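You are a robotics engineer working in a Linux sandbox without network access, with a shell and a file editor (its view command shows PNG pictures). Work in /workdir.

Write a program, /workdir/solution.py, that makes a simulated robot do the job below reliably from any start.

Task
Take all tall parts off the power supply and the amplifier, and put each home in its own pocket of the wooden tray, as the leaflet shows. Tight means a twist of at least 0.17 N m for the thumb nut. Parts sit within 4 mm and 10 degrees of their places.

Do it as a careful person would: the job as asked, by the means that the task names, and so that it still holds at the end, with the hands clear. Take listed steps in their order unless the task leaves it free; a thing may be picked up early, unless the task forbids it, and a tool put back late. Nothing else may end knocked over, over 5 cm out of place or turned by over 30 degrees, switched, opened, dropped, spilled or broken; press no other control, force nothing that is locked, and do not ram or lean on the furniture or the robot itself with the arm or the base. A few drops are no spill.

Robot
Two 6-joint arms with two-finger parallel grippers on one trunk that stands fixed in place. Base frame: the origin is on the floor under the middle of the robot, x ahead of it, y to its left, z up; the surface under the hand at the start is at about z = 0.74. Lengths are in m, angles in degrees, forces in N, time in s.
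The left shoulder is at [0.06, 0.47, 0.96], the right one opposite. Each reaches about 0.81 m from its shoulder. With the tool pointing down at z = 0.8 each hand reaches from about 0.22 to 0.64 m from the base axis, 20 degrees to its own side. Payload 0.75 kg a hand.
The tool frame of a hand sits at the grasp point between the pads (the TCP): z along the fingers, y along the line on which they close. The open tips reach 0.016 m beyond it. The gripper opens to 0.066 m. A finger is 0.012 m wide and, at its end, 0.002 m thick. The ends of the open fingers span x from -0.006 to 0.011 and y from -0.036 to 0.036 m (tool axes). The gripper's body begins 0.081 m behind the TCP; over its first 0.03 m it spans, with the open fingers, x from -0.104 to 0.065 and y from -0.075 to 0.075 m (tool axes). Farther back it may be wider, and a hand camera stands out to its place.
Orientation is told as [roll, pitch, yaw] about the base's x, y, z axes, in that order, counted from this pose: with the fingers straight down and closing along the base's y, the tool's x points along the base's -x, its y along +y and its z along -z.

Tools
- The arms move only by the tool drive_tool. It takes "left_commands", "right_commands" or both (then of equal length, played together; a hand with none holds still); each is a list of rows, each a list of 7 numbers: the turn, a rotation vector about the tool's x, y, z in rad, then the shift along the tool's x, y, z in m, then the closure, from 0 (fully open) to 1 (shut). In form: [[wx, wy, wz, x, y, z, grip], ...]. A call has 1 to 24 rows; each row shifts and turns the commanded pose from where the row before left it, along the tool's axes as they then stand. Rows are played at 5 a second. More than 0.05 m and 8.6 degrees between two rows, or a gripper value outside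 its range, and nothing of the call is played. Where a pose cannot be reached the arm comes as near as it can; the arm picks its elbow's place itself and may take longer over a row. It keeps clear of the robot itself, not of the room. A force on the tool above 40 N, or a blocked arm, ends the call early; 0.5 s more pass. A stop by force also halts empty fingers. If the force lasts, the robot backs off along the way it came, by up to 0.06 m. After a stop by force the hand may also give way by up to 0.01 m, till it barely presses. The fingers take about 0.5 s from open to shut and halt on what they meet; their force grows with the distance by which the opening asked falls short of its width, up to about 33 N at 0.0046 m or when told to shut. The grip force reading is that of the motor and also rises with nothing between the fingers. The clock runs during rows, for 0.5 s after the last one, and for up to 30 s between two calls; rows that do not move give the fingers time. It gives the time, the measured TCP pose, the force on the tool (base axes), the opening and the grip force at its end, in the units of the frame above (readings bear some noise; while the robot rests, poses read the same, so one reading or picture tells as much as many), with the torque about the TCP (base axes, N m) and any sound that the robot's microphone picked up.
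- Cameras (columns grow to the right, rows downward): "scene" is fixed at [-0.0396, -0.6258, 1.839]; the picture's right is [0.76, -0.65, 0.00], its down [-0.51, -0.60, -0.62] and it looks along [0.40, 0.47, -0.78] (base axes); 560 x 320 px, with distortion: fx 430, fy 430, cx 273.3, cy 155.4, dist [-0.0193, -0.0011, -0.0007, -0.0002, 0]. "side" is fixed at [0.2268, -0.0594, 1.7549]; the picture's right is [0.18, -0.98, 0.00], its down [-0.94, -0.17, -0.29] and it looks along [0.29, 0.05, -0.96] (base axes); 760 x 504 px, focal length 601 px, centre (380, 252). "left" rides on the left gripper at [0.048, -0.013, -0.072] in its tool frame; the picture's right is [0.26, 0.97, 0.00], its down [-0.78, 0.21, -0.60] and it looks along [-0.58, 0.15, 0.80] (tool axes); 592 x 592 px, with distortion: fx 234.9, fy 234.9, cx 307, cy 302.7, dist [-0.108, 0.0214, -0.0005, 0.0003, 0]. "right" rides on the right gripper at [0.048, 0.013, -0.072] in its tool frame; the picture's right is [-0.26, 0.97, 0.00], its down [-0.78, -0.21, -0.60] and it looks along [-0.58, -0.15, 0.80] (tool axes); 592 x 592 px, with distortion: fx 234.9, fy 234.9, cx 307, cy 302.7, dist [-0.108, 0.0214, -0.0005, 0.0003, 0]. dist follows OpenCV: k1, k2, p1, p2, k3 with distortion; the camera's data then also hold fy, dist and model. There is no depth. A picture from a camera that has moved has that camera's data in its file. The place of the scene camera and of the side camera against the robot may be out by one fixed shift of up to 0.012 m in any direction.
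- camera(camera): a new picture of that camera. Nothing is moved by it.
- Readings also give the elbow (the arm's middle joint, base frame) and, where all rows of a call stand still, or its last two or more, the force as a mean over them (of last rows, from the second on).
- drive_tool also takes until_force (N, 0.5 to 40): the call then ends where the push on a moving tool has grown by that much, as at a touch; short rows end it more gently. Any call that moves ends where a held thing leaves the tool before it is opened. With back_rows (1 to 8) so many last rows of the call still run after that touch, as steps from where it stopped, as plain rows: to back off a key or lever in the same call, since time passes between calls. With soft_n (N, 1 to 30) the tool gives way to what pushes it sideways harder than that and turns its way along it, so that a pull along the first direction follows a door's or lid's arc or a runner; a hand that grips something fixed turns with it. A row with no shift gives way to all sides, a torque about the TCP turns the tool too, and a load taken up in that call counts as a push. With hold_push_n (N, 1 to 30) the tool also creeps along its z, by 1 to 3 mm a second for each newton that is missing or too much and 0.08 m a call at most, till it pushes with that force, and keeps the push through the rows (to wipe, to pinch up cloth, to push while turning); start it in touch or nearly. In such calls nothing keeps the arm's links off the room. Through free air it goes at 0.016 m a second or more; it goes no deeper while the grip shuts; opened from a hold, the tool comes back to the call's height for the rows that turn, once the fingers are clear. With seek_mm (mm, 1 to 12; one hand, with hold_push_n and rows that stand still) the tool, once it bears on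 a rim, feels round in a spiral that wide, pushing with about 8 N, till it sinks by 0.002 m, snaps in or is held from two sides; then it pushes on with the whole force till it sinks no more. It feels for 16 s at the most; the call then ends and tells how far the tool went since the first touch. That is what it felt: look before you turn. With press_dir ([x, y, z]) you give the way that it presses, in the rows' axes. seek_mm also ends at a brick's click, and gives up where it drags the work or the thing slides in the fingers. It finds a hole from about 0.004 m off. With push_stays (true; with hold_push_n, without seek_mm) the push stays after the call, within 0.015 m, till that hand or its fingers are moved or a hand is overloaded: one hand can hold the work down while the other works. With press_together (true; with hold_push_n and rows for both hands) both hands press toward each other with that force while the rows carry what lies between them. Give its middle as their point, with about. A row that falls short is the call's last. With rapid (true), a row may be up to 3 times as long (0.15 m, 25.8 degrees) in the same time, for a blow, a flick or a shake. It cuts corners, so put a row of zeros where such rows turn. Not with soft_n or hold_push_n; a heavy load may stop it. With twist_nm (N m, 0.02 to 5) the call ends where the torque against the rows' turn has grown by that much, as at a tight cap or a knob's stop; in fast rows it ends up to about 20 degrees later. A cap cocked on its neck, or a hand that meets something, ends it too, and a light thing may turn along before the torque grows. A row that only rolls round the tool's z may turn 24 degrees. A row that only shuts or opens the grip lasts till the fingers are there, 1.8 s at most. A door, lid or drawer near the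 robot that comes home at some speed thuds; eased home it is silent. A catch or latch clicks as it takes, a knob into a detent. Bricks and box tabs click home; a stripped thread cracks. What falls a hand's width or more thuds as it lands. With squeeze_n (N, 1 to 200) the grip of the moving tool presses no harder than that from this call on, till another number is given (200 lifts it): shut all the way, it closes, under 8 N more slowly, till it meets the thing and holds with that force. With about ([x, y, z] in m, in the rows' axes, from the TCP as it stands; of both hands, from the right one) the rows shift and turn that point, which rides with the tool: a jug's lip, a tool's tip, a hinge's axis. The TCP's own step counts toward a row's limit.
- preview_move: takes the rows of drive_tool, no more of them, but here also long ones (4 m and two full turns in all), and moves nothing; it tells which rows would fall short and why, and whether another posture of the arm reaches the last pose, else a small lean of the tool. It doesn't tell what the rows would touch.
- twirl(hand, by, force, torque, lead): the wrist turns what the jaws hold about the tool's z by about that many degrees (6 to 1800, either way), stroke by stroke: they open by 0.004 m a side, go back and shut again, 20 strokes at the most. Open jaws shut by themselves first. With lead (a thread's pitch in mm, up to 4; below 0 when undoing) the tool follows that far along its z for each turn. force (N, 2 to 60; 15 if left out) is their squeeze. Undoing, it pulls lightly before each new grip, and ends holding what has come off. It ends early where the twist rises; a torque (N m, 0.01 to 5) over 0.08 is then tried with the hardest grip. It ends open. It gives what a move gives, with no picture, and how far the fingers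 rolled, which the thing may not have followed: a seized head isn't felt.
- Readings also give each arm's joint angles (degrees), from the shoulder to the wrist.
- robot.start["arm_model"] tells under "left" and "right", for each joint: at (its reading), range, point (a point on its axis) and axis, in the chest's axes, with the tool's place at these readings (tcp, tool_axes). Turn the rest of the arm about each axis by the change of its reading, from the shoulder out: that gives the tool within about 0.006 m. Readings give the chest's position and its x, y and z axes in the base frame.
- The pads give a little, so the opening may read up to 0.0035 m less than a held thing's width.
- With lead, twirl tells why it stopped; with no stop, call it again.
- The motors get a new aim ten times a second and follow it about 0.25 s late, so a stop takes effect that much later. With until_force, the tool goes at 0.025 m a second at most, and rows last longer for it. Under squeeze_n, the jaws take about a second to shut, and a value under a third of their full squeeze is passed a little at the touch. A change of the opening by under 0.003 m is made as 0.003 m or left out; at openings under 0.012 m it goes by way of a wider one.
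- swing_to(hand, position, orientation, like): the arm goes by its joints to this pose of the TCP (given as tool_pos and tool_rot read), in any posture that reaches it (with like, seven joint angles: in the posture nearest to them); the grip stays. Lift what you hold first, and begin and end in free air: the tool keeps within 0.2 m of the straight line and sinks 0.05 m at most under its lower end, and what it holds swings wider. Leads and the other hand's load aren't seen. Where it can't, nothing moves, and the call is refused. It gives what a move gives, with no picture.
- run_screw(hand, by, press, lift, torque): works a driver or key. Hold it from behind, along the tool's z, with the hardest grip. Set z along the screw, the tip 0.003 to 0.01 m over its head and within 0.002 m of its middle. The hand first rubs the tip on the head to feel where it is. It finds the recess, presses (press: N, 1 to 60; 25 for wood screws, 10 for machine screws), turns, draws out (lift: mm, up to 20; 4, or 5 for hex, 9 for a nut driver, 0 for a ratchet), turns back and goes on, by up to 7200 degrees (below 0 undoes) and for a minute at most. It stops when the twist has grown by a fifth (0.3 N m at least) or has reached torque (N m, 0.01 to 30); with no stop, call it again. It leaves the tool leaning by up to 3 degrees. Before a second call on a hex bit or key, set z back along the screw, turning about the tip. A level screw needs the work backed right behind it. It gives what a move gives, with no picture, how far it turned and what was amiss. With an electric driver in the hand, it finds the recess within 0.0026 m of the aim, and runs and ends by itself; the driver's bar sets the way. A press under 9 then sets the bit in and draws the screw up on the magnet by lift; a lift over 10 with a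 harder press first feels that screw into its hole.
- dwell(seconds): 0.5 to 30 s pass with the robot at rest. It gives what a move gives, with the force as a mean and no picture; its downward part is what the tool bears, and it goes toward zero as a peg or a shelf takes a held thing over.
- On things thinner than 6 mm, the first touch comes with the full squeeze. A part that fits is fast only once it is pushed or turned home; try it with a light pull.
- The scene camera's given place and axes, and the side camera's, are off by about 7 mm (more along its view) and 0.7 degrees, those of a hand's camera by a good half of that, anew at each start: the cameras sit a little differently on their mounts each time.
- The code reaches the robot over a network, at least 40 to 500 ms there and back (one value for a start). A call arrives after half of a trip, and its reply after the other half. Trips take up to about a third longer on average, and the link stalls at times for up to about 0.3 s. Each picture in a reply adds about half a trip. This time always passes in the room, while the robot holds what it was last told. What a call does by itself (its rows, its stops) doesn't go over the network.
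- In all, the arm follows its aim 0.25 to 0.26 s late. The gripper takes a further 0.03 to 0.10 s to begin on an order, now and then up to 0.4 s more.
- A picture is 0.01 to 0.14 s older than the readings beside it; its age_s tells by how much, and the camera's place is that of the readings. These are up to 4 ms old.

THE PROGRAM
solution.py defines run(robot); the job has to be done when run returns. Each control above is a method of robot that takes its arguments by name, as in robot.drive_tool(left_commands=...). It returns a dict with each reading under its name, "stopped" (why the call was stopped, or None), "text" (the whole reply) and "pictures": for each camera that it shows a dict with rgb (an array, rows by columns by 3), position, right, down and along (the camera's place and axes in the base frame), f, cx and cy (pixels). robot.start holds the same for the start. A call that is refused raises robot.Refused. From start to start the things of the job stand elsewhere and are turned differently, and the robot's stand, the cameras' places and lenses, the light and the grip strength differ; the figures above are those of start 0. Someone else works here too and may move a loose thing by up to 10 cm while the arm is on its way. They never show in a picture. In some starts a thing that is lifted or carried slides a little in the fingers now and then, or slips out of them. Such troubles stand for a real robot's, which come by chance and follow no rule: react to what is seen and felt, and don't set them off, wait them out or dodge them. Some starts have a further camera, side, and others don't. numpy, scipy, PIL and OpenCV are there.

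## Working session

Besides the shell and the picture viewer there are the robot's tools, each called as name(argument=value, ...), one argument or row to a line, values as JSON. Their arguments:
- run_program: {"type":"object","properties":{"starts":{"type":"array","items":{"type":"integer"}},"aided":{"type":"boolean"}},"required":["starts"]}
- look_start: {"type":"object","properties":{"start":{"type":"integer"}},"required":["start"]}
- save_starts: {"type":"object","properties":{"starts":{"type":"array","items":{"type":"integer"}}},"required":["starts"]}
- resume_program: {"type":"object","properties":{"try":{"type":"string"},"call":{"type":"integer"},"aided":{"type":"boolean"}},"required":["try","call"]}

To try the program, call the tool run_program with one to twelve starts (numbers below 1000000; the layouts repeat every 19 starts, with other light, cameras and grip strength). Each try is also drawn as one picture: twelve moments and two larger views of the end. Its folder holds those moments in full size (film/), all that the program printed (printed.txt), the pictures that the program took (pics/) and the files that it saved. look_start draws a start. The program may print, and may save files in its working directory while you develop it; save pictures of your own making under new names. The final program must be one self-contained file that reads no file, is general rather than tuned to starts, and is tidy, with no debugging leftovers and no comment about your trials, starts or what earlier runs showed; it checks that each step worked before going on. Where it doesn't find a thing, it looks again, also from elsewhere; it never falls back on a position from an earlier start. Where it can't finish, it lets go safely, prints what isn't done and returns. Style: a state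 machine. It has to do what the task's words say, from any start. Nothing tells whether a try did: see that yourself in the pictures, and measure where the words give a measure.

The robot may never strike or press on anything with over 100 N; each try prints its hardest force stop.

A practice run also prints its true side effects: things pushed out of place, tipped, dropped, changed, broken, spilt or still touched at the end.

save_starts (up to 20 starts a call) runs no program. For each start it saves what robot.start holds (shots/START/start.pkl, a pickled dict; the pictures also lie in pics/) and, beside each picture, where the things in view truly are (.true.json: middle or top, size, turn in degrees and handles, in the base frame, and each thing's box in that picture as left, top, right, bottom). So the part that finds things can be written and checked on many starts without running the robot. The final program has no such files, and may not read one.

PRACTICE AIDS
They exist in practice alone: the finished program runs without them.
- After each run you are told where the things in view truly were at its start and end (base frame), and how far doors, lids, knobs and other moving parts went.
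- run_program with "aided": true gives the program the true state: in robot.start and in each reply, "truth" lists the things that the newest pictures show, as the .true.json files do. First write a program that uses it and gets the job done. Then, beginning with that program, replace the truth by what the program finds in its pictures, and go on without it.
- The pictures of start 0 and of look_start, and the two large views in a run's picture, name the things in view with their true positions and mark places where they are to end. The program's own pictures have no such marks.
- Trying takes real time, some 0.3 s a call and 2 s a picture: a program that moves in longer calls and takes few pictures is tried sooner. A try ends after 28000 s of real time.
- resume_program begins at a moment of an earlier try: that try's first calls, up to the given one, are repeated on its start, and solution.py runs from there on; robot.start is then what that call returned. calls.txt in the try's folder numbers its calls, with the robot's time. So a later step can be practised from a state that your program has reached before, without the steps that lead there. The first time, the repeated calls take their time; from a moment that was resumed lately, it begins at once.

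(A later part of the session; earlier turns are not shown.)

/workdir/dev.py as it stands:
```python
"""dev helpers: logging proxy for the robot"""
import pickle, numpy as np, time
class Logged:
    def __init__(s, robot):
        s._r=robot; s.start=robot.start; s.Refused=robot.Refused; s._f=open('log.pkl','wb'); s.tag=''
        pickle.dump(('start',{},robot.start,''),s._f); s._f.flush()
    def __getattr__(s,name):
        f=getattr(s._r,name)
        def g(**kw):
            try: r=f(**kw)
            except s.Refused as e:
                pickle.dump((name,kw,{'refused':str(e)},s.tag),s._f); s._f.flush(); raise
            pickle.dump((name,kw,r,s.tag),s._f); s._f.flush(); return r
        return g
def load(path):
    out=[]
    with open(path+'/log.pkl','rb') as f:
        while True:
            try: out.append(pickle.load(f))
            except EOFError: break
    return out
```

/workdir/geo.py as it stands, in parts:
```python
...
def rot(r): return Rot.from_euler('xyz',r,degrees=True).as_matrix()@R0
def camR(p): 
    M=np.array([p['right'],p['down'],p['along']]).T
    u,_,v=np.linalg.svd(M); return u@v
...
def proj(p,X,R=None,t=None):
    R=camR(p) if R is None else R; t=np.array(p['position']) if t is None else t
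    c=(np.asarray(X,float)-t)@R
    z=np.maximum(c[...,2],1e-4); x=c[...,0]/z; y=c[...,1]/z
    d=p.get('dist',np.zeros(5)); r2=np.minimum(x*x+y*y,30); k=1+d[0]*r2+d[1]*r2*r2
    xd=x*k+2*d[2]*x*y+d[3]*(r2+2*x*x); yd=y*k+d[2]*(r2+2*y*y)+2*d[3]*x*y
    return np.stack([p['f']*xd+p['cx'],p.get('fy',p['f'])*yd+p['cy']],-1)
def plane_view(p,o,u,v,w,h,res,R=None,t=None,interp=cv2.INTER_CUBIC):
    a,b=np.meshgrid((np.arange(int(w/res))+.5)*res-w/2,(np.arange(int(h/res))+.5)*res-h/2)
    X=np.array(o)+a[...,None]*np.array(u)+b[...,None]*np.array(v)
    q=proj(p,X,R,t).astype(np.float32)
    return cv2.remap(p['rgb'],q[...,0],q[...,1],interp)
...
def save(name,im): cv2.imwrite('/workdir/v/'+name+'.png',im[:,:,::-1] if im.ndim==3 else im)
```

```bash
cd /workdir; cat >> geo.py <<'E'
def Rz(a): c,s=np.cos(a),np.sin(a); return np.array([[c,-s,0],[s,c,0],[0,0,1]])
def Ry(a): c,s=np.cos(a),np.sin(a); return np.array([[c,0,s],[0,1,0],[-s,0,c]])
def Rx(a): c,s=np.cos(a),np.sin(a); return np.array([[1,0,0],[0,c,-s],[0,s,c]])
SGN={'left':1,'right':-1}
UP=np.array([0.05955,0,0.3]); FORE=0.3; HAND=0.1998
def joints(h,r):
    q=np.radians(r[h+'_joint angles']); s=-SGN[h]
    return np.array([s*q[0],q[1],q[3],s*q[4],q[5],s*q[6]])
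def fk(h,q):
    S=np.array([0.06,0.47*SGN[h],0.96])
    A=Rz(q[0])@Ry(q[1]); E=S+A@UP; B=A@Ry(q[2]); W=E+B[:,2]*FORE
    R=B@Rz(q[3])@Ry(q[4])@Rz(q[5])
    return W+R[:,2]*HAND,R
def ik(h,p,R):
    S=np.array([0.06,0.47*SGN[h],0.96]); w=p-R[:,2]*HAND-S
    az=np.arctan2(w[1],w[0]); r=np.hypot(w[0],w[1]); d=np.linalg.norm(w); U=np.linalg.norm(UP); o=np.arctan2(UP[0],UP[2])
    b=np.arccos(np.clip((d*d-U*U-FORE**2)/(2*U*FORE),-1,1))
    a=np.arctan2(r,w[2])-np.arctan2(FORE*np.sin(b),U+FORE*np.cos(b))
    q1=a-o; q2=b+o
    M=(Rz(az)@Ry(q1+q2)).T@R
    return np.array([az,q1,q2,np.arctan2(M[1,2],M[0,2]),np.arccos(M[2,2]),np.arctan2(M[2,1],-M[2,0])])
E
python3 -c "
from dev import *; from geo import *
np.set_printoptions(precision=2,suppress=True,linewidth=200)
for run in ('runs/004_start7',):
  L=load(run)
  e=[]
  for n,k,r,t in L:
    if n in('dwell','drive_tool'):
      for h in('left','right'):
        p,R=fk(h,joints(h,r)); e.append(np.r_[(p-r[h+'_tool_pos'])*1e3,np.degrees(Rot.from_matrix(R@rot(r[h+'_tool_rot']).T).as_rotvec())])
  e=np.array(e); print(e.mean(0),e.std(0))
  cnt=0
  for n,k,r,t in L:
    if n=='swing_to': h=k['hand']; pc=np.array(k['position']); Rc=rot(k['orientation']); qprev=None if cnt==0 else qm
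    if n=='drive_tool':
        row=k[h+'_commands'][0]; pc=pc+Rc@row[3:6]
    if n in('dwell','drive_tool'):
        qc=ik(h,pc,Rc); qm=ik(h,np.array(r[h+'_tool_pos']),rot(r[h+'_tool_rot'])); cnt+=1
        if cnt<14 or (36<cnt<98): print(t,(pc-[0.47,0.06,0.83])*1e3 if t=='step' else np.sign(qc-qprev) if qprev is not None else '',(np.array(r[h+'_tool_pos'])-pc)*1e3,np.degrees(qm-qc),r[h+'_ft_force'])
"
```

```text
[-0.02  0.1   0.07  0.02  0.02  0.01] [0.2  0.27 0.31 0.06 0.05 0.06]
view  [-4.78  4.1  -6.97] [ 0.21  0.27  0.77 -0.38  0.16  0.32] [-9.6, 6.0, 2.6]
view [-1. -1.  1. -1. -1.  1.] [ -2.     5.03 -24.14] [ 0.22  2.51  0.11 -0.02  0.14 -0.14] [11.3, -10.2, -2.6]
view [ 1. -1.  1. -1. -1.  1.] [ -4.31  -0.48 -15.2 ] [-0.24  2.09 -0.03  0.33  0.07 -0.2 ] [9.9, -3.4, -4.6]
view [-1.  1. -1.  1.  1. -1.] [-2.63  4.01 -6.72] [ 0.23  0.27  0.6  -0.5   0.22  0.53] [-9.2, 9.0, 1.3]
view [ 1.  1. -1. -1.  1.  1.] [-4.6   0.84 -6.19] [-0.18  0.14  0.93  0.22 -0.3  -0.25] [-12.9, 4.9, 0.4]
view [-1.  1. -1. -1.  1.  1.] [-2.42  3.59 -7.52] [ 0.1   0.38  0.63  0.34 -0.11 -0.36] [-14.5, 9.0, 0.9]
view [-1. -1.  1.  1. -1. -1.] [ -4.42   5.37 -27.75] [ 0.14  2.79  0.06  0.01  0.19 -0.  ] [11.5, -7.9, -3.4]
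view [-1. -1. -1. -1.  1.  1.] [ -2.33   6.45 -23.8 ] [ 0.23  2.01  0.57  0.1   0.07 -0.06] [-5.1, 5.5, -4.0]
view [ 1.  1. -1.  1.  1. -1.] [-2.96  2.13 -7.68] [-0.07  0.15  1.25  0.06 -0.66  0.21] [-15.1, 13.7, -0.3]
view [-1. -1.  1.  1. -1. -1.] [ -2.98   4.42 -25.79] [ 0.16  2.91 -0.26 -0.21  0.5   0.08] [12.5, -13.5, -1.9]
view [-1.  1. -1.  1. -1. -1.] [-1.87  5.47 -7.68] [ 0.14  0.43  0.5  -0.3   0.66  0.24] [-6.0, 11.4, 1.0]
view [ 1. -1.  1. -1. -1.  1.] [ -5.55   2.74 -22.37] [-0.12  2.66 -0.31  0.36  0.51 -0.34] [9.8, -8.2, -4.1]
view [ 1. -1.  1.  1.  1. -1.] [ -4.99   0.73 -17.41] [-0.16  2.34  0.07 -0.08 -0.14  0.18] [5.2, -2.1, -5.5]
step0 [-1.  1. -1. -1.  1.  1.] [-1.8  4.9 -7.7] [ 0.15  0.35  0.74  0.27 -0.05 -0.19] [-10.1, 11.3, 0.7]
step [0. 0. 2.] [-2.1  5.  -9.7] [ 0.11  0.58  0.67  0.36 -0.01 -0.19] [-8.8, 9.9, -0.6]
step [0. 0. 4.] [ -2.3   5.1 -11.6] [ 0.12  0.76  0.71  0.3  -0.13 -0.05] [-11.1, 10.6, 0.0]
step [0. 0. 6.] [ -2.2   4.8 -12.5] [ 0.11  0.94  0.54  0.29 -0.04 -0.05] [-10.5, 11.1, 0.0]
step [0. 0. 8.] [ -2.7   5.2 -14.5] [ 0.11  1.15  0.49  0.24  0.09 -0.02] [-8.0, 7.5, -0.3]
step [ 0.  0. 10.] [ -2.8   5.1 -15.5] [ 0.1   1.28  0.42  0.23  0.13 -0.03] [-8.7, 9.5, -0.7]
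step [0. 0. 8.] [ -2.6   4.9 -13.2] [ 0.1   1.13  0.22  0.21  0.48 -0.  ] [-5.6, 5.7, 0.9]
step [0. 0. 6.] [ -2.2   4.5 -11.1] [ 0.09  0.95  0.16  0.24  0.52 -0.02] [-2.1, 2.0, 1.3]
step [0. 0. 4.] [-1.5  3.6 -8.9] [ 0.07  0.86 -0.09  0.27  0.66 -0.05] [0.7, -0.3, 2.0]
step [0. 0. 2.] [-0.8  2.7 -6.9] [ 0.08  0.64  0.04  0.21  0.25 -0.01] [4.2, -4.8, 3.8]
step [0. 0. 0.] [-0.9  2.7 -5.2] [ 0.07  0.52 -0.13  0.18  0.63  0.02] [-1.3, 2.0, 2.6]
step [ 0.  0. -2.] [-0.7  2.3 -3.5] [ 0.05  0.34 -0.11  0.22  0.59 -0.02] [-1.4, 1.5, 3.7]
step [ 0.  0. -4.] [-0.2  1.5 -3.2] [ 0.02  0.34 -0.09  0.29  0.28 -0.11] [2.5, -2.9, 5.0]
step [ 0.  0. -6.] [-0.3  1.5 -3. ] [ 0.01  0.31 -0.07  0.3   0.29 -0.12] [2.9, -1.9, 4.6]
step [ 0.  0. -8.] [-0.6  1.9 -3.9] [ 0.04  0.4  -0.11  0.2   0.43  0.07] [0.3, 0.4, 5.2]
step [  0.   0. -10.] [-0.1  1.3 -2.3] [ 0.06  0.29 -0.19  0.08  0.41  0.19] [2.9, -3.0, 5.7]
step [ 0.  0. -8.] [-0.4  1.4 -4.7] [ 0.04  0.46 -0.    0.1   0.05  0.14] [0.3, -0.4, 1.9]
step [ 0.  0. -6.] [-0.7  1.8 -7.7] [ 0.02  0.76  0.02  0.24 -0.06  0.01] [4.6, -4.3, 2.0]
step [ 0.  0. -4.] [ -1.7   2.7 -10.3] [ 0.02  0.9   0.23  0.2  -0.11  0.03] [0.2, 0.3, 0.4]
step [ 0.  0. -2.] [ -2.3   3.4 -12.9] [ 0.04  1.12  0.29  0.15 -0.1   0.07] [-3.2, 2.8, -0.2]
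step [0. 0. 0.] [ -2.6   3.8 -15.1] [ 0.05  1.28  0.43  0.14 -0.3   0.08] [-1.2, 1.0, -1.6]
step [2. 0. 0.] [ -4.7   3.9 -14.5] [-0.13  0.99  0.84  0.31 -0.29 -0.13] [-10.4, 9.4, -0.5]
step [4. 0. 0.] [ -5.8   3.  -12.6] [-0.3   0.73  0.95  0.4  -0.24 -0.33] [-10.7, 10.6, 0.1]
step [6. 0. 0.] [ -4.8   2.9 -10. ] [-0.23  0.47  0.96  0.41 -0.29 -0.27] [-12.1, 11.2, 0.1]
step [8. 0. 0.] [-4.8  2.5 -7.6] [-0.23  0.23  0.91  0.28 -0.12 -0.16] [-11.4, 11.7, 1.0]
step [10.  0.  0.] [-5.2  2.5 -7.2] [-0.26  0.14  1.01  0.29 -0.12 -0.2 ] [-12.6, 11.6, 0.9]
step [8. 0. 0.] [-2.8  2.2 -7.1] [-0.09  0.5   0.3   0.2   0.22  0.03] [-2.2, 2.3, 2.4]
step [6. 0. 0.] [-1.1  2.4 -8.2] [ 0.04  0.81 -0.05  0.18  0.26  0.08] [6.0, -6.2, 2.3]
step [4. 0. 0.] [ -1.1   3.1 -10.6] [ 0.1   1.09 -0.16  0.15  0.38  0.05] [7.1, -5.8, 2.2]
step [2. 0. 0.] [ -1.4   4.2 -13.9] [ 0.17  1.37 -0.05  0.08  0.29  0.15] [7.1, -7.0, 1.1]
step [0. 0. 0.] [ -1.7   4.3 -16. ] [ 0.16  1.62 -0.13  0.06  0.31  0.16] [8.3, -8.5, -0.4]
step [-2.  0.  0.] [ -2.7   4.3 -18.1] [ 0.09  1.85 -0.17  0.03  0.44  0.11] [9.3, -9.1, -0.7]
step [-4.  0.  0.] [ -2.2   4.3 -19.9] [ 0.14  2.14 -0.36 -0.01  0.43  0.17] [9.1, -9.1, -1.2]
step [-6.  0.  0.] [ -2.5   5.  -22.2] [ 0.14  2.4  -0.41  0.07  0.54  0.11] [10.0, -11.1, -2.4]
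step [-8.  0.  0.] [ -3.3   5.2 -24.2] [ 0.1   2.57 -0.35  0.05  0.5   0.08] [12.2, -10.7, -2.5]
step [-10.   0.   0.] [ -3.2   5.2 -26.2] [ 0.12  2.84 -0.44  0.03  0.42  0.1 ] [10.9, -11.8, -2.9]
step [-8.  0.  0.] [ -5.3   5.3 -26.1] [-0.05  2.55  0.09  0.12  0.19 -0.13] [9.5, -8.7, -3.7]
step [-6.  0.  0.] [ -7.3   5.3 -25.9] [-0.2   2.27  0.57  0.17 -0.01 -0.22] [0.7, -0.1, -4.2]
step [-4.  0.  0.] [ -8.3   5.9 -25.1] [-0.27  1.94  1.06  0.33 -0.25 -0.31] [-5.5, 4.7, -3.8]
step [-2.  0.  0.] [ -7.2   4.7 -21.3] [-0.28  1.7   0.75  0.38 -0.   -0.33] [-7.0, 7.6, -2.5]
step [0. 0. 0.] [ -6.6   4.4 -18.4] [-0.27  1.37  0.81  0.42 -0.03 -0.34] [-8.1, 6.4, -2.1]
step [0. 2. 0.] [ -5.4   3.  -18. ] [-0.28  1.67  0.15  0.41  0.32 -0.33] [1.2, -1.8, -1.2]
step [0. 4. 0.] [ -4.4   1.9 -17.9] [-0.29  1.89 -0.26  0.44  0.41 -0.35] [8.1, -9.5, -1.2]
step [0. 6. 0.] [ -4.5   2.5 -19.9] [-0.24  2.15 -0.38  0.38  0.57 -0.27] [9.0, -10.1, -1.1]
step [0. 8. 0.] [ -5.    2.4 -22.2] [-0.29  2.42 -0.45  0.39  0.57 -0.32] [10.2, -11.2, -2.9]
step [ 0. 10.  0.] [ -5.1   3.7 -24.9] [-0.19  2.62 -0.26  0.34  0.38 -0.2 ] [10.5, -12.4, -3.0]
step [0. 8. 0.] [ -5.1   5.8 -24.8] [-0.02  2.33  0.25  0.27  0.15  0.  ] [2.4, -2.8, -3.5]
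step [0. 6. 0.] [ -5.1   7.7 -24.4] [ 0.16  2.04  0.71  0.09 -0.04  0.2 ] [-3.4, 4.9, -3.7]
step [0. 4. 0.] [ -5.1   8.  -22.7] [ 0.17  1.73  0.98  0.15 -0.19  0.06] [-5.2, 5.4, -3.4]
step [0. 2. 0.] [ -4.5   6.6 -19.4] [ 0.13  1.5   0.77  0.04 -0.05  0.12] [-7.6, 7.4, -2.2]
step [0. 0. 0.] [ -4.1   6.3 -17.3] [ 0.13  1.28  0.78  0.06 -0.04  0.11] [-8.1, 8.9, -2.3]
step [ 0. -2.  0.] [ -3.2   6.3 -14.1] [ 0.19  0.93  0.83  0.06 -0.04  0.17] [-9.3, 9.8, -1.1]
step [ 0. -4.  0.] [ -2.4   5.1 -10.5] [ 0.19  0.68  0.58 -0.05  0.14  0.27] [-10.4, 10.7, 0.0]
step [ 0. -6.  0.] [-2.2  4.3 -8.1] [0.12 0.44 0.61 0.07 0.07 0.03] [-12.0, 12.3, 0.3]
step [ 0. -8.  0.] [-2.6  4.6 -7.7] [ 0.11  0.25  0.9   0.09 -0.14 -0.01] [-11.6, 12.8, 0.6]
step [  0. -10.   0.] [-1.9  4.8 -7.4] [ 0.18  0.28  0.77  0.05 -0.05  0.09] [-11.7, 13.7, 0.6]
step [ 0. -8.  0.] [-1.8  2.5 -7.4] [0.02 0.62 0.14 0.06 0.26 0.04] [-5.8, 6.0, 0.8]
step [ 0. -6.  0.] [-2.5  1.3 -9. ] [-0.12  0.94 -0.19  0.09  0.46 -0.11] [5.8, -6.4, 1.9]
step [ 0. -4.  0.] [ -2.8   1.3 -11.3] [-0.16  1.18 -0.16  0.21  0.32 -0.15] [5.5, -6.8, 2.4]
step [ 0. -2.  0.] [ -2.    1.1 -12.6] [-0.15  1.49 -0.51  0.33  0.46 -0.22] [7.2, -7.5, 2.2]
step [0. 0. 0.] [ -2.9   1.9 -15.8] [-0.14  1.72 -0.33  0.25  0.34 -0.07] [7.2, -8.4, 0.3]
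```

```bash
cd /workdir
cat > fit0.py <<'E'
from dev import *; from geo import *
from scipy.optimize import least_squares
np.set_printoptions(precision=2,suppress=True,linewidth=200)
POCK=np.array([[-187,35,45,38],[-132,35,34,28],[-85,35,34,28],[-20,44,58,52],[-186,-27,50,48],[-132,-27,38,38],[-84,-27,38,38],[-20,-7,18,18],[-20,-45,18,18],[40,8,22,124],[81,8,22,60],[119,8,22,60],[159,45,26,26],[159,3,26,26],[159,-40,20,24],[198,31,17,17],[198,-17,17,17]],float)
def rect(cx,cy,w,h,z,step,inward=False,m=1.5):
    """points, normals (towards bright), edge id"""
    P=[];N=[];I=[]
    for i,(nx,ny) in enumerate(((1,0),(-1,0),(0,1),(0,-1))):
        L=(h if nx else w)-2*m; n=max(2,int(L/step)+1)
        for s in np.linspace(-L/2,L/2,n):
            P.append([cx+nx*w/2+abs(ny)*s,cy+ny*h/2+abs(nx)*s,z]); N.append([-nx,-ny,0] if inward else [nx,ny,0]); I.append(i)
    return np.array(P)/1e3,np.array(N,float),np.array(I)
def traymodel(PK,step=4):
    parts=[rect(*p,0,step) for p in PK]+[rect(0,0,440,160,0,step*2,True)]
    return np.vstack([p[0] for p in parts]),np.vstack([p[1] for p in parts]),np.concatenate([p[2]+4*i for i,p in enumerate(parts)])
def pert(R,t,d): return Rot.from_rotvec(d[3:6]).as_matrix()@R,t+d[:3]
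def normals(p,X,N,R,t):
    T=np.cross(N,[0,0,1]); u=proj(p,X,R,t); tt=proj(p,X+T*1e-4,R,t)-u; tt/=np.linalg.norm(tt,axis=1)[:,None]+1e-12
    n=np.c_[-tt[:,1],tt[:,0]]; n*=np.sign(((proj(p,X+N*1e-4,R,t)-u)*n).sum(1))[:,None]
    return u,n,tt
def samp(im,q): return cv2.remap(im,q[...,0].astype(np.float32),q[...,1].astype(np.float32),cv2.INTER_LINEAR,borderMode=cv2.BORDER_REPLICATE)
def chan(p): return p['rgb'][...,0].astype(np.float32)
def fingermask(p):
    g=cv2.GaussianBlur(p['rgb'].max(2),(0,0),2); m=(g<62).astype(np.uint8); m=cv2.morphologyEx(m,cv2.MORPH_OPEN,np.ones((3,3)))
    return m
def coarse(p,X,N,R,t,rng=7):
    L=cv2.GaussianBlur(np.log(chan(p)+10),(0,0),2.5); gx=cv2.Sobel(L,-1,1,0)/8; gy=cv2.Sobel(L,-1,0,1)/8
    u,n,_=normals(p,X,N,R,t); best=(-1,None)
    for c in (-4,-2,0,2,4):
      for a in np.arange(-rng,rng+.1,0.8):
        for b in np.arange(-rng,rng+.1,0.8):
            R2=R@Rot.from_rotvec(np.radians([a,b,c])).as_matrix(); q=proj(p,X,R2,t)
            ok=(q>2).all(1)&(q<589).all(1); q=q[ok].round().astype(int)
            s=np.clip(gx[q[:,1],q[:,0]]*n[ok,0]+gy[q[:,1],q[:,0]]*n[ok,1],-.08,.08).sum()
            if s>best[0]: best=(s,R2)
    return best[1]
def measure(p,im,X,N,R,t,rad,mask=None,thr=4):
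    u,n,tt=normals(p,X,N,R,t); s=np.arange(-rad-1,rad+1.01,0.5)
    prof=sum(samp(im,u[:,None]+n[:,None]*s[None,:,None]+tt[:,None]*k) for k in(-1,0,1))/3
    g=prof[:,2:]-prof[:,:-2]; s=s[1:-1]
    j=np.argmax(g[:,1:-1]*np.exp(-0.3*(s[1:-1]/rad)**2),1)+1; i=np.arange(len(u)); a,b,c=g[i,j-1],g[i,j],g[i,j+1]
    off=s[j]+0.25*np.clip((a-c)/np.minimum(a-2*b+c,-1e-6),-1,1)
    ok=(b>thr)&(u>6).all(1)&(u<585).all(1)&(((X-t)@R)[:,2]>0.02)&(b>=a)&(b>=c)
    return u+n*off[:,None],n,ok
def refine(p,X,N,R,t,rads=(10,6,4,2.5,2.5),im=None,thr=4):
    im=chan(p) if im is None else im
    for rad in rads:
        m,n,ok=measure(p,im,X,N,R,t,rad,thr=thr)
        if ok.sum()<20: return R,t,0,None
        f=lambda d:np.r_[((proj(p,X[ok],*pert(R,t,d))-m[ok])*n[ok]).sum(1),d[:3]/0.02,d[3:]/0.1]
        r=least_squares(f,np.zeros(6),loss='cauchy',f_scale=rad/6,x_scale=[1e-3]*3+[1e-2]*3); R,t=pert(R,t,r.x)
    e=r.fun[:-6]
    return R,t,(abs(e)<0.7).sum(),(m[ok],n[ok],np.where(ok)[0],e)
def trayframe(L):
    T={x['name']:x for x in L[0][2]['truth']}['pocket tray']
    return Rz(np.radians(T['yaw'])),np.array([*T['centre'][:2],0.752])
if __name__=='__main__':
    X,N,I=traymodel(POCK); out=[]
    for run in ('runs/004_start7','runs/004_start17'):
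        L=load(run); Rt,tt=trayframe(L); k=0
        for i,(n,kw,r,tag) in enumerate(L):
            if n=='camera' and tag in('view','step0','step'):
                h=kw['camera']; p=r['pictures'][h]; R=Rt.T@camR(p); t=Rt.T@(p['position']-tt)
                if tag!='step' and abs(p['position'][1])>0.3: continue
                if tag=='step': R1,t1=R2,t2
                else: R1=coarse(p,X[::3],N[::3],R,t); t1=t
                R2,t2,cnt,ms=refine(p,X,N,R1,t1)
                out.append((run,i,h,tag,R2,t2,cnt,ms))
                if tag!='step' and len(out)%4==0: print(run[-3:],i,h,cnt,Rt@(t2-t)*1e3,np.degrees(Rt@Rot.from_matrix(R2@R.T).as_rotvec()))
    pickle.dump(out,open('fit0.pkl','wb'))
E
time python3 fit0.py
```

```text
rt7 18 left 214 [ 4.43  4.37 -2.29] [-1.74  0.45 -1.93]
rt7 30 left 270 [5.24 7.59 2.31] [-1.76  2.44 -2.71]
rt7 45 left 289 [9.15 7.06 1.  ] [ 0.7   1.31 -0.78]
rt7 60 left 119 [2.41 7.72 0.48] [ 0.94  1.26 -0.79]
rt7 72 left 368 [6.77 5.09 2.94] [-0.29  2.08 -2.12]
rt7 87 left 336 [4.65 7.37 2.15] [-1.38  2.32 -2.31]
rt7 105 left 334 [4.67 8.4  1.22] [-1.4   1.96 -2.54]
rt7 244 right 0 [0. 0. 0.] [2.32 1.81 7.25]
rt7 259 right 234 [-4.5  -3.97  8.27] [-2.87  0.14  5.14]
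rt7 277 right 260 [-1.43 -7.41  4.47] [-2.98 -2.85  4.54]
rt7 289 right 224 [-0.19 -7.01  5.3 ] [-2.66 -2.77  4.54]
rt7 307 right 347 [-2.05 -7.01  6.56] [-3.16 -1.87  4.73]
rt7 319 right 275 [-0.81 -7.99  6.08] [-3.09 -1.93  4.78]
rt7 337 right 370 [-3.02 -7.64  6.94] [-2.75 -1.31  5.28]
t17 9 left 301 [ 5.5   0.99 -2.71] [ 2.36 -0.21  0.47]
t17 24 left 0 [0. 0. 0.] [ 6.34 -1.64 -1.51]
t17 36 left 102 [ 0.78  2.78 -5.7 ] [ 3.23 -0.25 -0.14]
t17 48 left 537 [ 4.33  0.93 -4.98] [ 1.9   0.12 -0.73]
t17 63 left 459 [ 2.13 -2.37 -4.13] [ 1.76  0.55 -1.02]
t17 75 left 389 [ 5.93  5.07 -2.  ] [ 1.73 -0.94  0.7 ]
t17 93 left 507 [ 4.51  2.08 -4.04] [ 2.37 -0.71  0.16]
t17 111 left 258 [ 2.29  6.99 -4.78] [ 2.28 -0.22  0.05]
t17 250 right 172 [-2.38 -9.93  9.47] [2.49 2.27 1.29]
t17 268 right 108 [ 6.56 -7.28  6.27] [6.04 4.78 0.54]
t17 280 right 292 [ 7.58 -1.71 -3.71] [3.63 0.28 1.33]
t17 292 right 149 [  2.21 -13.67   7.37] [4.03 3.68 1.48]
t17 307 right 527 [  6.37 -13.7    5.1 ] [2.65 2.21 0.77]
t17 322 right 340 [  2.25 -15.2    6.38] [1.44 2.94 1.09]
t17 337 right 319 [  0.95 -15.77   3.88] [1.13 2.76 0.59]
real	0m25.960s
user	0m25.486s
sys	0m0.632s
```

```bash
cd /workdir; cat > ba_tray.py <<'E'
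from fit0 import *
out=pickle.load(open('fit0.pkl','rb')); Ls={r:load(r) for r in set(o[0] for o in out)}
V=[[Ls[o[0]][o[1]][2]['pictures'][o[2]],o[4],o[5]] for o in out if o[3]!='step' and o[6]>200]
print(len(V))
PK=POCK.copy()
for it in range(8):
    X,N,I=traymodel(PK,3); D=[[] for _ in range(72)]; tot=0
    for v in V:
        p,R,t=v; R,t,c,ms=refine(p,X,N,R,t,(3,2.5)); v[1:]=R,t; tot+=c
        m,n,idx,e=ms
        sc=((proj(p,X[idx]+N[idx]*1e-3,R,t)-proj(p,X[idx],R,t))*n).sum(1)
        near=((t-X[idx])*N[idx]).sum(1)>0
        for j,ee,s,nn in zip(I[idx],e,sc,near):
            if s>1.0: D[j].append((-ee/s,nn))
    d=np.array([np.median([a for a,b in x]) if x else 0 for x in D]).reshape(18,4)
    PK[:,0]+=(d[:17,0]-d[:17,1])/2; PK[:,1]+=(d[:17,2]-d[:17,3])/2; PK[:,2]+=d[:17,0]+d[:17,1]; PK[:,3]+=d[:17,2]+d[:17,3]
    print(tot,d[17])
    PK[:,0]+=(d[17,0]-d[17,1])/2; PK[:,1]+=(d[17,2]-d[17,3])/2
print(PK)
A=np.array([a for x in D[:68] for a in x]); print('near/far',np.median(A[A[:,1]>0,0]),np.median(A[A[:,1]==0,0]))
pickle.dump((PK,[(v[1],v[2]) for v in V]),open('tray.pkl','wb'))
S=[];W=[]
for p,R,t in V:
    im=plane_view(p,[0,0,0],[1,0,0],[0,-1,0],0.46,0.18,0.0004,R,t).astype(np.float32)
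    a,b=np.meshgrid((np.arange(im.shape[1])+.5)*.0004-.23,.09-(np.arange(im.shape[0])+.5)*.0004); Xg=np.stack([a,b,a*0],-1)
    q=proj(p,Xg,R,t); ok=(q>3).all(-1)&(q<588).all(-1)&(q[...,1]<235)&(np.linalg.norm(Xg-t,axis=-1)<0.2)
    im[~ok]=np.nan; S.append(im.astype(np.float16))
import warnings; warnings.simplefilter('ignore')
save('a',np.nan_to_num(np.nanmedian(np.array(S),0)).astype(np.uint8))
E
time python3 ba_tray.py
```

```text
101
47899 [-0.33 -0.19 -0.03 -0.14]
58346 [-1.53 -0.31 -0.02 -0.18]
58953 [-0.9  -0.96 -0.03 -0.13]
59278 [-0.86 -0.95 -0.05 -0.09]
59418 [-0.85 -0.91 -0.04 -0.07]
59650 [-0.82 -0.88 -0.03 -0.05]
59851 [-0.81 -0.84 -0.02 -0.04]
59916 [-0.75 -0.8  -0.01 -0.03]
[[-186.67   35.67   44.04   37.09]
 [-132.62   35.8    33.12   27.11]
 [ -84.49   35.89   33.14   27.11]
 [ -20.17   44.02   57.32   51.2 ]
 [-186.61  -26.39   49.4    49.35]
 [-132.56  -26.33   37.46   37.39]
 [ -84.46  -26.27   37.51   37.46]
 [ -20.19   -6.13   18.05   18.01]
 [ -20.23  -43.19   18.1    18.08]
 [  39.16    8.04   21.07  123.44]
 [  80.34    8.09   21.07   59.08]
 [ 118.5     8.13   21.05   59.08]
 [ 158.56   44.3    24.94   24.99]
 [ 158.59    3.19   25.     24.99]
 [ 158.65  -39.93   19.03   23.04]
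 [ 196.63   30.32   15.97   15.97]
 [ 196.68  -13.79   15.95   15.96]]
near/far 0.019129295113660256 -0.018946148844220016
real	0m24.463s
user	0m22.382s
sys	0m2.653s
```

View /workdir/v/a.png

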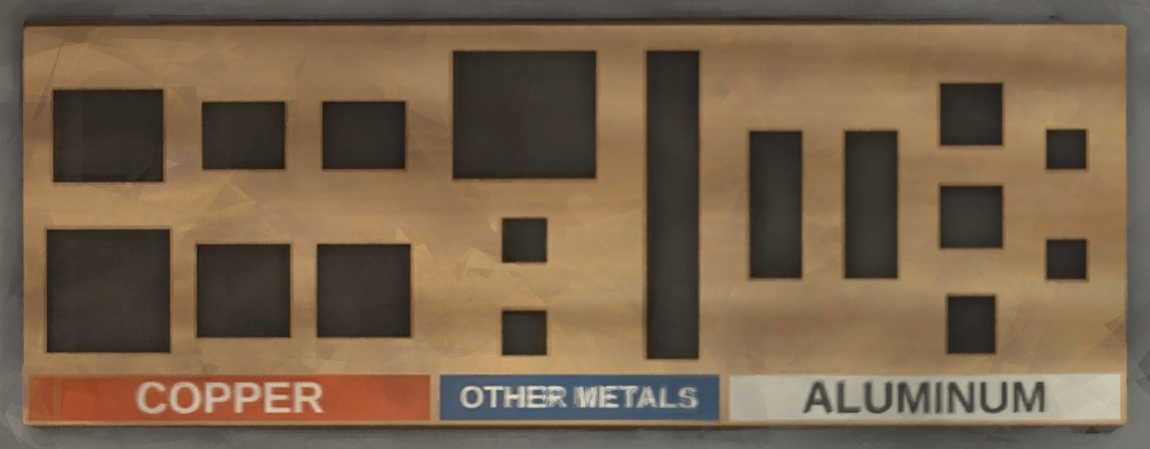

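```bash
cd /workdir; sed -i 's/^POCK=.*/POCK=np.array([[-186,35.5,44,37],[-132,35.6,33,27],[-84,35.6,33,27],[-20,43.8,57,51],[-186,-26.3,49.2,49.2],[-132,-26.2,37.3,37.3],[-84,-26.2,37.3,37.3],[-20,-6.1,18,18],[-20,-43,18,18],[39,8,21,123],[80,8,21,59],[118,8,21,59],[158,44,25,25],[158,3,25,25],[158,-40,19,23],[196,30,16,16],[196,-14,16,16]],float)/' fit0.py; python3 fit0.py >/dev/null; cat > armfit.py <<'E'
from fit0 import *
out=pickle.load(open('fit0.pkl','rb')); Ls={r:load(r) for r in set(o[0] for o in out)}
def mount(L,h):
    Rs=[];ts=[]
    for i,(n,k,r,t) in enumerate(L):
        if n=='camera' and k['camera']==h and L[i-1][0]=='dwell':
            p=r['pictures'][h]; rr=L[i-1][2]; R=rot(rr[h+'_tool_rot']); Rs.append(R.T@camR(p)); ts.append(R.T@(p['position']-rr[h+'_tool_pos']))
    return Rot.from_matrix(Rs).mean().as_matrix(),np.mean(ts,0),np.std(ts,0)
def grav(h,q):
    # gravity torque shape at each joint, unit masses
    p,R=fk(h,q); S=np.array([0.06,0.47*SGN[h],0.96]); A=Rz(q[0])@Ry(q[1]); E=S+A@UP; B=A@Ry(q[2]); W=E+B[:,2]*FORE; C=B@Rz(q[3])
    g=np.array([0,0,-9.81]); ms=[(0.8,S+A@UP*0.7,1),(0.7,E+B[:,2]*0.15,2),(0.8,W+R[:,2]*0.09-R[:,0]*0.015,5)]
    ax=[(np.array([0,0,1]),S),(A[:,1],S),(A[:,1],E),(B[:,2],W),(C[:,1],W),(R[:,2],W)]
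    return np.array([sum(m*np.cross(c-o,g)@a for m,c,k in ms if k>=j) for j,(a,o) in enumerate(ax)])
for run,L in sorted(Ls.items()):
    Rt,tt=trayframe(L)
    for h in('left','right'):
        Rm,tm,sd=mount(L,h); print(run,h,'mount',tm*1e3,sd*1e3,np.round(Rm.T*1e4).tolist())
        D=[]; qprev=None
        for o in out:
            if o[0]==run and o[2]==h and o[6]>150:
                p=L[o[1]][2]['pictures'][h]; R=camR(p)@Rm.T; q=ik(h,p['position']-R@tm,R)
                j=o[1]
                while L[j][0]!='swing_to': j-=1
                pc=np.array(L[j][1]['position']); Rc=rot(L[j][1]['orientation'])
                for n,k,_,_ in L[j:o[1]]:
                    if n=='drive_tool': pc=pc+Rc@k[h+'_commands'][0][3:6]
                D.append((q,Rt@o[4],Rt@o[5]+tt,grav(h,q),ik(h,pc,Rc)-q,o[3]))
        def res(x,D,use):
            e=[]
            for q,R,t,g,dq,tag in D:
                qq=q+x[:6]+use[0]*x[12:18]*g+use[1]*x[21:27]*np.tanh((dq+np.radians([0,1.5,.3,0,0,0]))/np.radians([.15,.8,.4,.2,.2,.2]))
                p,Rr=fk(h,qq); Rc=Rr@Rot.from_rotvec(x[9:12]).as_matrix()@Rm; pc=p+Rr@(tm+x[6:9])+x[18:21]
                e.append(np.r_[(pc-t)*1e3,np.degrees(Rot.from_matrix(Rc@R.T).as_rotvec())*3])
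            return np.r_[np.ravel(e),x[:6]/0.05,x[6:9]/0.004,x[9:12]/0.007,x[12:18]/0.05,x[18:21]/0.0005,x[21:27]/0.02]
        for use in((0,0),(1,0),(1,1)):
            r=least_squares(res,np.zeros(27),args=(D,use),loss='soft_l1',x_scale=0.01); x=r.x; e=r.fun[:-27].reshape(-1,6)/[1,1,1,3,3,3]
            v=np.array([d[5]=='view' for d in D])
            print(use,len(D),'views',1.48*np.median(abs(e[v]),0),'steps',e[~v].std(0))
            if use[0]: print('   off',np.degrees(x[:6]),'cam',x[6:9]*1e3,np.degrees(x[9:12]),'comp',np.degrees(x[12:18]),'bl',np.degrees(x[21:27]))
print(D[0][3])
E
time python3 armfit.py
```

```text
runs/004_start17 left mount [ 47.5  -12.47 -72.13] [0.29 0.52 0.22] [[2560.0, 9667.0, 13.0], [-7752.0, 2061.0, -5972.0], [-5775.0, 1519.0, 8021.0]]
(0, 0) 90 views [0.26 0.41 0.51 0.05 0.09 0.08] steps [0.15 0.12 0.13 0.01 0.02 0.02]
(1, 0) 90 views [0.26 0.4  0.34 0.04 0.15 0.04] steps [0.14 0.12 0.12 0.01 0.02 0.02]
   off [-0.61  0.22  0.42  2.06  1.23 -1.2 ] cam [-3.05  4.48  4.55] [-0.17  0.21 -0.04] comp [-0.   -0.   -0.17 -0.44 -0.17  0.01] bl [0. 0. 0. 0. 0. 0.]
(1, 1) 90 views [0.29 0.41 0.35 0.04 0.14 0.03] steps [0.14 0.12 0.11 0.02 0.03 0.02]
   off [-0.61  0.22  0.39  2.07  1.23 -1.2 ] cam [-3.02  4.47  4.59] [-0.16  0.21 -0.04] comp [-0.   -0.   -0.16 -0.43 -0.17  0.  ] bl [-0.01 -0.    0.    0.01 -0.01 -0.01]
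runs/004_start17 right mount [ 47.67  13.39 -71.68] [0.33 0.35 0.27] [[-2559.0, 9667.0, 13.0], [-7764.0, -2047.0, -5961.0], [-5760.0, -1536.0, 8029.0]]
(0, 0) 87 views [0.33 0.5  0.48 0.08 0.12 0.09] steps [0.13 0.11 0.09 0.01 0.02 0.02]
(1, 0) 87 views [0.27 0.52 0.42 0.06 0.11 0.09] steps [0.13 0.11 0.09 0.01 0.02 0.02]
   off [-1.58  0.19  0.12  3.6   1.29 -3.55] cam [ 5.17 -3.2  -5.55] [-1.02 -0.31 -0.02] comp [-0.   -0.02 -0.1  -0.56 -0.09 -0.07] bl [0. 0. 0. 0. 0. 0.]
(1, 1) 87 views [0.3  0.57 0.46 0.07 0.12 0.08] steps [0.12 0.11 0.09 0.01 0.02 0.01]
   off [-1.58  0.2   0.03  3.61  1.29 -3.56] cam [ 5.17 -3.22 -5.5 ] [-0.99 -0.31 -0.02] comp [-0.   -0.02 -0.07 -0.62 -0.08 -0.09] bl [-0.01 -0.01 -0.   -0.04 -0.01 -0.04]
runs/004_start7 left mount [ 47.78 -11.91 -72.14] [0.55 0.39 0.27] [[2570.0, 9664.0, 1.0], [-7758.0, 2064.0, -5962.0], [-5762.0, 1532.0, 8028.0]]
(0, 0) 86 views [0.52 0.52 0.68 0.12 0.14 0.08] steps [0.13 0.11 0.15 0.01 0.03 0.01]
(1, 0) 86 views [0.53 0.5  0.62 0.14 0.11 0.06] steps [0.13 0.11 0.15 0.01 0.03 0.01]
   off [ 1.06  0.46 -0.82 -2.79  1.69  4.13] cam [-3.12  1.45  2.56] [ 0.3  -0.12  0.04] comp [ 0.   -0.05  0.06 -0.46 -0.18  0.  ] bl [0. 0. 0. 0. 0. 0.]
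(1, 1) 86 views [0.38 0.45 0.63 0.16 0.1  0.06] steps [0.14 0.11 0.14 0.02 0.03 0.02]
   off [ 1.06  0.45 -0.72 -2.77  1.69  4.14] cam [-3.08  1.48  2.59] [ 0.29 -0.1   0.04] comp [ 0.   -0.05  0.02 -0.37 -0.23  0.04] bl [-0.01  0.01 -0.    0.06 -0.02  0.02]
runs/004_start7 right mount [ 48.46  13.93 -71.83] [0.68 0.3  0.24] [[-2550.0, 9669.0, -5.0], [-7763.0, -2050.0, -5960.0], [-5764.0, -1516.0, 8029.0]]
(0, 0) 87 views [0.36 0.18 0.18 0.04 0.1  0.05] steps [0.16 0.13 0.12 0.02 0.04 0.02]
(1, 0) 87 views [0.27 0.16 0.25 0.04 0.11 0.06] steps [0.14 0.12 0.11 0.02 0.04 0.02]
   off [ 0.32 -0.15  0.56 -1.38  0.21 -4.51] cam [ 1.95 -0.82 -6.8 ] [ 0.42  0.45 -0.04] comp [-0.    0.02 -0.24 -0.21  0.05  0.04] bl [0. 0. 0. 0. 0. 0.]
(1, 1) 87 views [0.25 0.16 0.27 0.04 0.1  0.06] steps [0.15 0.12 0.11 0.02 0.04 0.02]
   off [ 0.32 -0.15  0.63 -1.39  0.21 -4.51] cam [ 1.96 -0.83 -6.78] [ 0.43  0.45 -0.04] comp [-0.    0.02 -0.26 -0.17  0.08  0.05] bl [0.   0.01 0.   0.03 0.01 0.02]
[ 0.    7.29  3.15  0.05  0.07 -0.  ]
real	0m47.318s
user	1m13.568s
sys	0m0.144s
```

```bash
cd /workdir
cat > cal0.py <<'E'
from fit0 import *
def nominal(h):
    s=SGN[h]; al=np.array([-0.576,0.153*s,0.803]); al/=np.linalg.norm(al); r=np.array([0.256*s,0.9667,0]); r-=al*(r@al); r/=np.linalg.norm(r)
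    return np.c_[r,np.cross(al,r),al],np.array([0.048,-0.013*s,-0.072])
def qof(h,p):
    Rm,tm=nominal(h); R=camR(p)@Rm.T; return ik(h,p['position']-R@tm,R)
def campose(h,q,x):
    Rm,tm=nominal(h); p,R=fk(h,q+x[:6]); return R@Rot.from_rotvec(x[9:12]).as_matrix()@Rm,p+R@(tm+x[6:9])
if __name__=='__main__':
    out=pickle.load(open('fit0.pkl','rb')); Ls={r:load(r) for r in set(o[0] for o in out)}; CAL={}
    for run,L in sorted(Ls.items()):
        Rt,tt=trayframe(L)
        D={h:[(qof(h,L[o[1]][2]['pictures'][h]),o[4],o[5]) for o in out if o[0]==run and o[2]==h and o[6]>200 and o[3]!='step'] for h in SGN}
        def res(x):
            e=[]; Rt2=Rz(x[26])@Rt; t2=tt+[x[24],x[25],0]
            for k,h in enumerate(SGN):
                for q,R,t in D[h]:
                    Rc,pc=campose(h,q,x[12*k:12*k+12]); e.append(np.r_[(pc-Rt2@t-t2)*1e3,np.degrees(Rot.from_matrix(Rc@(Rt2@R).T).as_rotvec())*3]/0.3)
            return np.r_[np.ravel(e),x/np.r_[np.tile([.05]*6+[.004]*3+[.007]*3,2),.0004,.0004,.005]]
        r=least_squares(res,np.zeros(27),loss='soft_l1',x_scale=0.01); x=r.x; e=r.fun[:-27].reshape(-1,6)*.3/[1,1,1,3,3,3]
        print(run,1.48*np.median(abs(e),0),x[24:26]*1e3,np.degrees(x[26]))
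        for k,h in enumerate(SGN): CAL[run,h]=x[12*k:12*k+12]; print(h,np.degrees(x[12*k:12*k+6]),x[12*k+6:12*k+9]*1e3,np.degrees(x[12*k+9:12*k+12]))
    pickle.dump(CAL,open('cal0.pkl','wb'))
    import warnings; warnings.simplefilter('ignore'); O=[]
    for h in SGN:
        S=[]
        for run,L in Ls.items():
            for n,k,r,tag in L:
                if n=='camera' and k['camera']==h and tag=='view':
                    p=r['pictures'][h]; R,t=campose(h,qof(h,p),CAL[run,h]); c=np.array([0.51,0.345*SGN[h],0.7466]); res=0.00025
                    im=plane_view(p,c,[0,-1,0],[-1,0,0],0.2,0.26,res,R,t).astype(np.float32)
                    a,b=np.meshgrid((np.arange(im.shape[1])+.5)*res-.1,(np.arange(im.shape[0])+.5)*res-.13); Xg=c+np.stack([-b,-a,a*0],-1)
                    q=proj(p,Xg,R,t); m=cv2.dilate(np.zeros((592,592),np.uint8),None)
                    ok=(q>3).all(-1)&(q<588).all(-1)&((q[...,1]<235)|((abs(q[...,0]-300)<60)&(q[...,1]<400)))&(np.linalg.norm(Xg-t,axis=-1)<0.24)
                    im[~ok]=np.nan
                    if ok.mean()>0.1: S.append(im.astype(np.float16))
        print(len(S)); S=np.array(S)
        O.append(np.vstack([np.clip(1.5*np.nan_to_num(np.nanmedian(S[:,i:i+104].astype(np.float32),0)),0,255).astype(np.uint8) for i in range(0,1040,104)]))
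    save('a',np.hstack(O))
E
time python3 cal0.py
```

```text
runs/004_start17 [0.25 0.19 0.4  0.04 0.11 0.06] [-3.7   1.04] 0.08723656640442679
left [-0.65 -0.21  0.35  2.05  1.19 -1.3 ] [-2.76  4.41  5.7 ] [-0.24  0.1  -0.04]
right [-1.33 -0.27  0.19  3.6   1.32 -3.38] [ 5.54 -2.97 -4.6 ] [-0.9  -0.52 -0.02]
runs/004_start7 [0.28 0.23 0.31 0.04 0.08 0.04] [-1.71  0.04] 0.24952091072774626
left [ 0.99 -0.27 -0.2  -2.79  1.61  3.84] [-3.05  1.37  3.52] [ 0.12 -0.28  0.04]
right [ 0.47 -0.11  0.03 -1.4   0.15 -4.62] [ 2.22 -1.15 -6.71] [ 0.42  0.38 -0.03]
31
31
real	0m28.735s
user	0m30.025s
sys	0m1.419s
```

View /workdir/v/a.png

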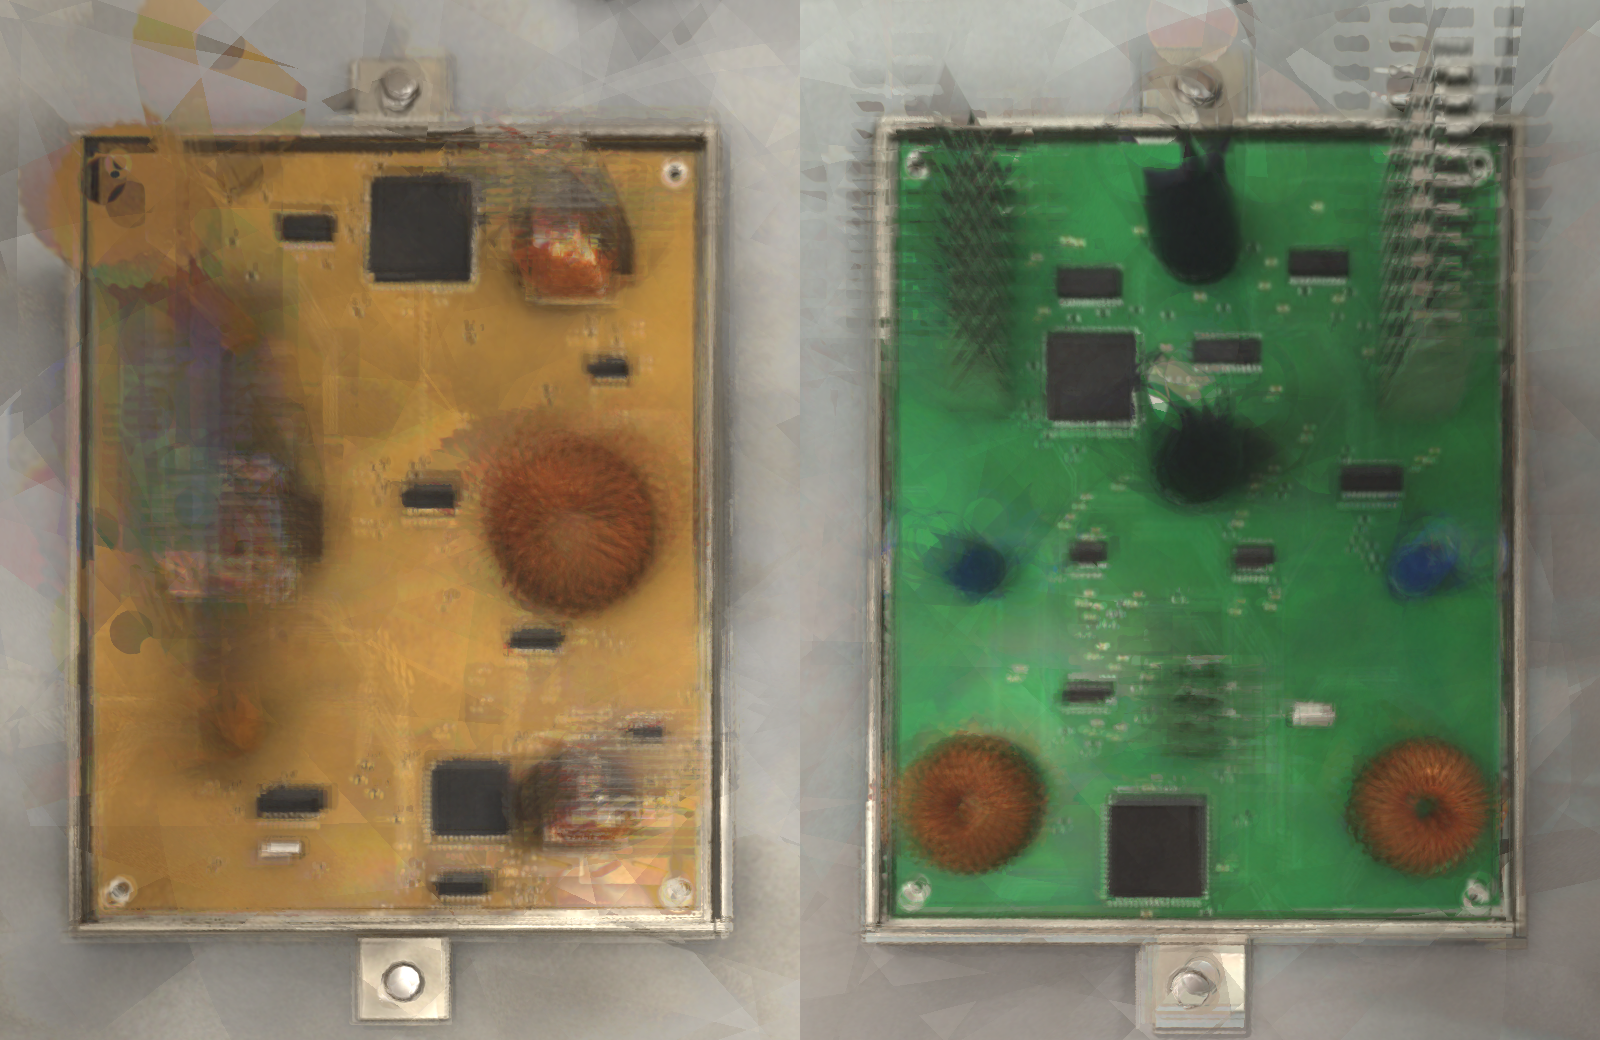

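```bash
cd /workdir; cat > t.py <<'E'
from cal0 import *
CAL=pickle.load(open('cal0.pkl','rb')); run='runs/004_start7'; L=load(run); O=[]
for h in SGN:
    best=[]
    for i,(n,k,r,tag) in enumerate(L):
        if n=='camera' and k['camera']==h and tag=='view':
            p=r['pictures'][h]; R,t=campose(h,qof(h,p),CAL[run,h]); c=np.array([0.51,0.345*SGN[h],0.7466])
            u=proj(p,c,R,t); best.append((np.hypot(u[0]-300,u[1]-170)+np.linalg.norm(t-c)*500,i,R,t))
    best.sort(key=lambda b:b[0]); _,i,R,t=best[0]; p=L[i][2]['pictures'][h]; print(i,t)
    O.append(np.clip(1.4*plane_view(p,c,[0,-1,0],[-1,0,0],0.2,0.26,0.00025,R,t),0,255).astype(np.uint8))
save('a',np.hstack(O))
E
python3 t.py
```

```text
96 [0.51 0.38 0.91]
334 [ 0.48 -0.38  0.91]
```

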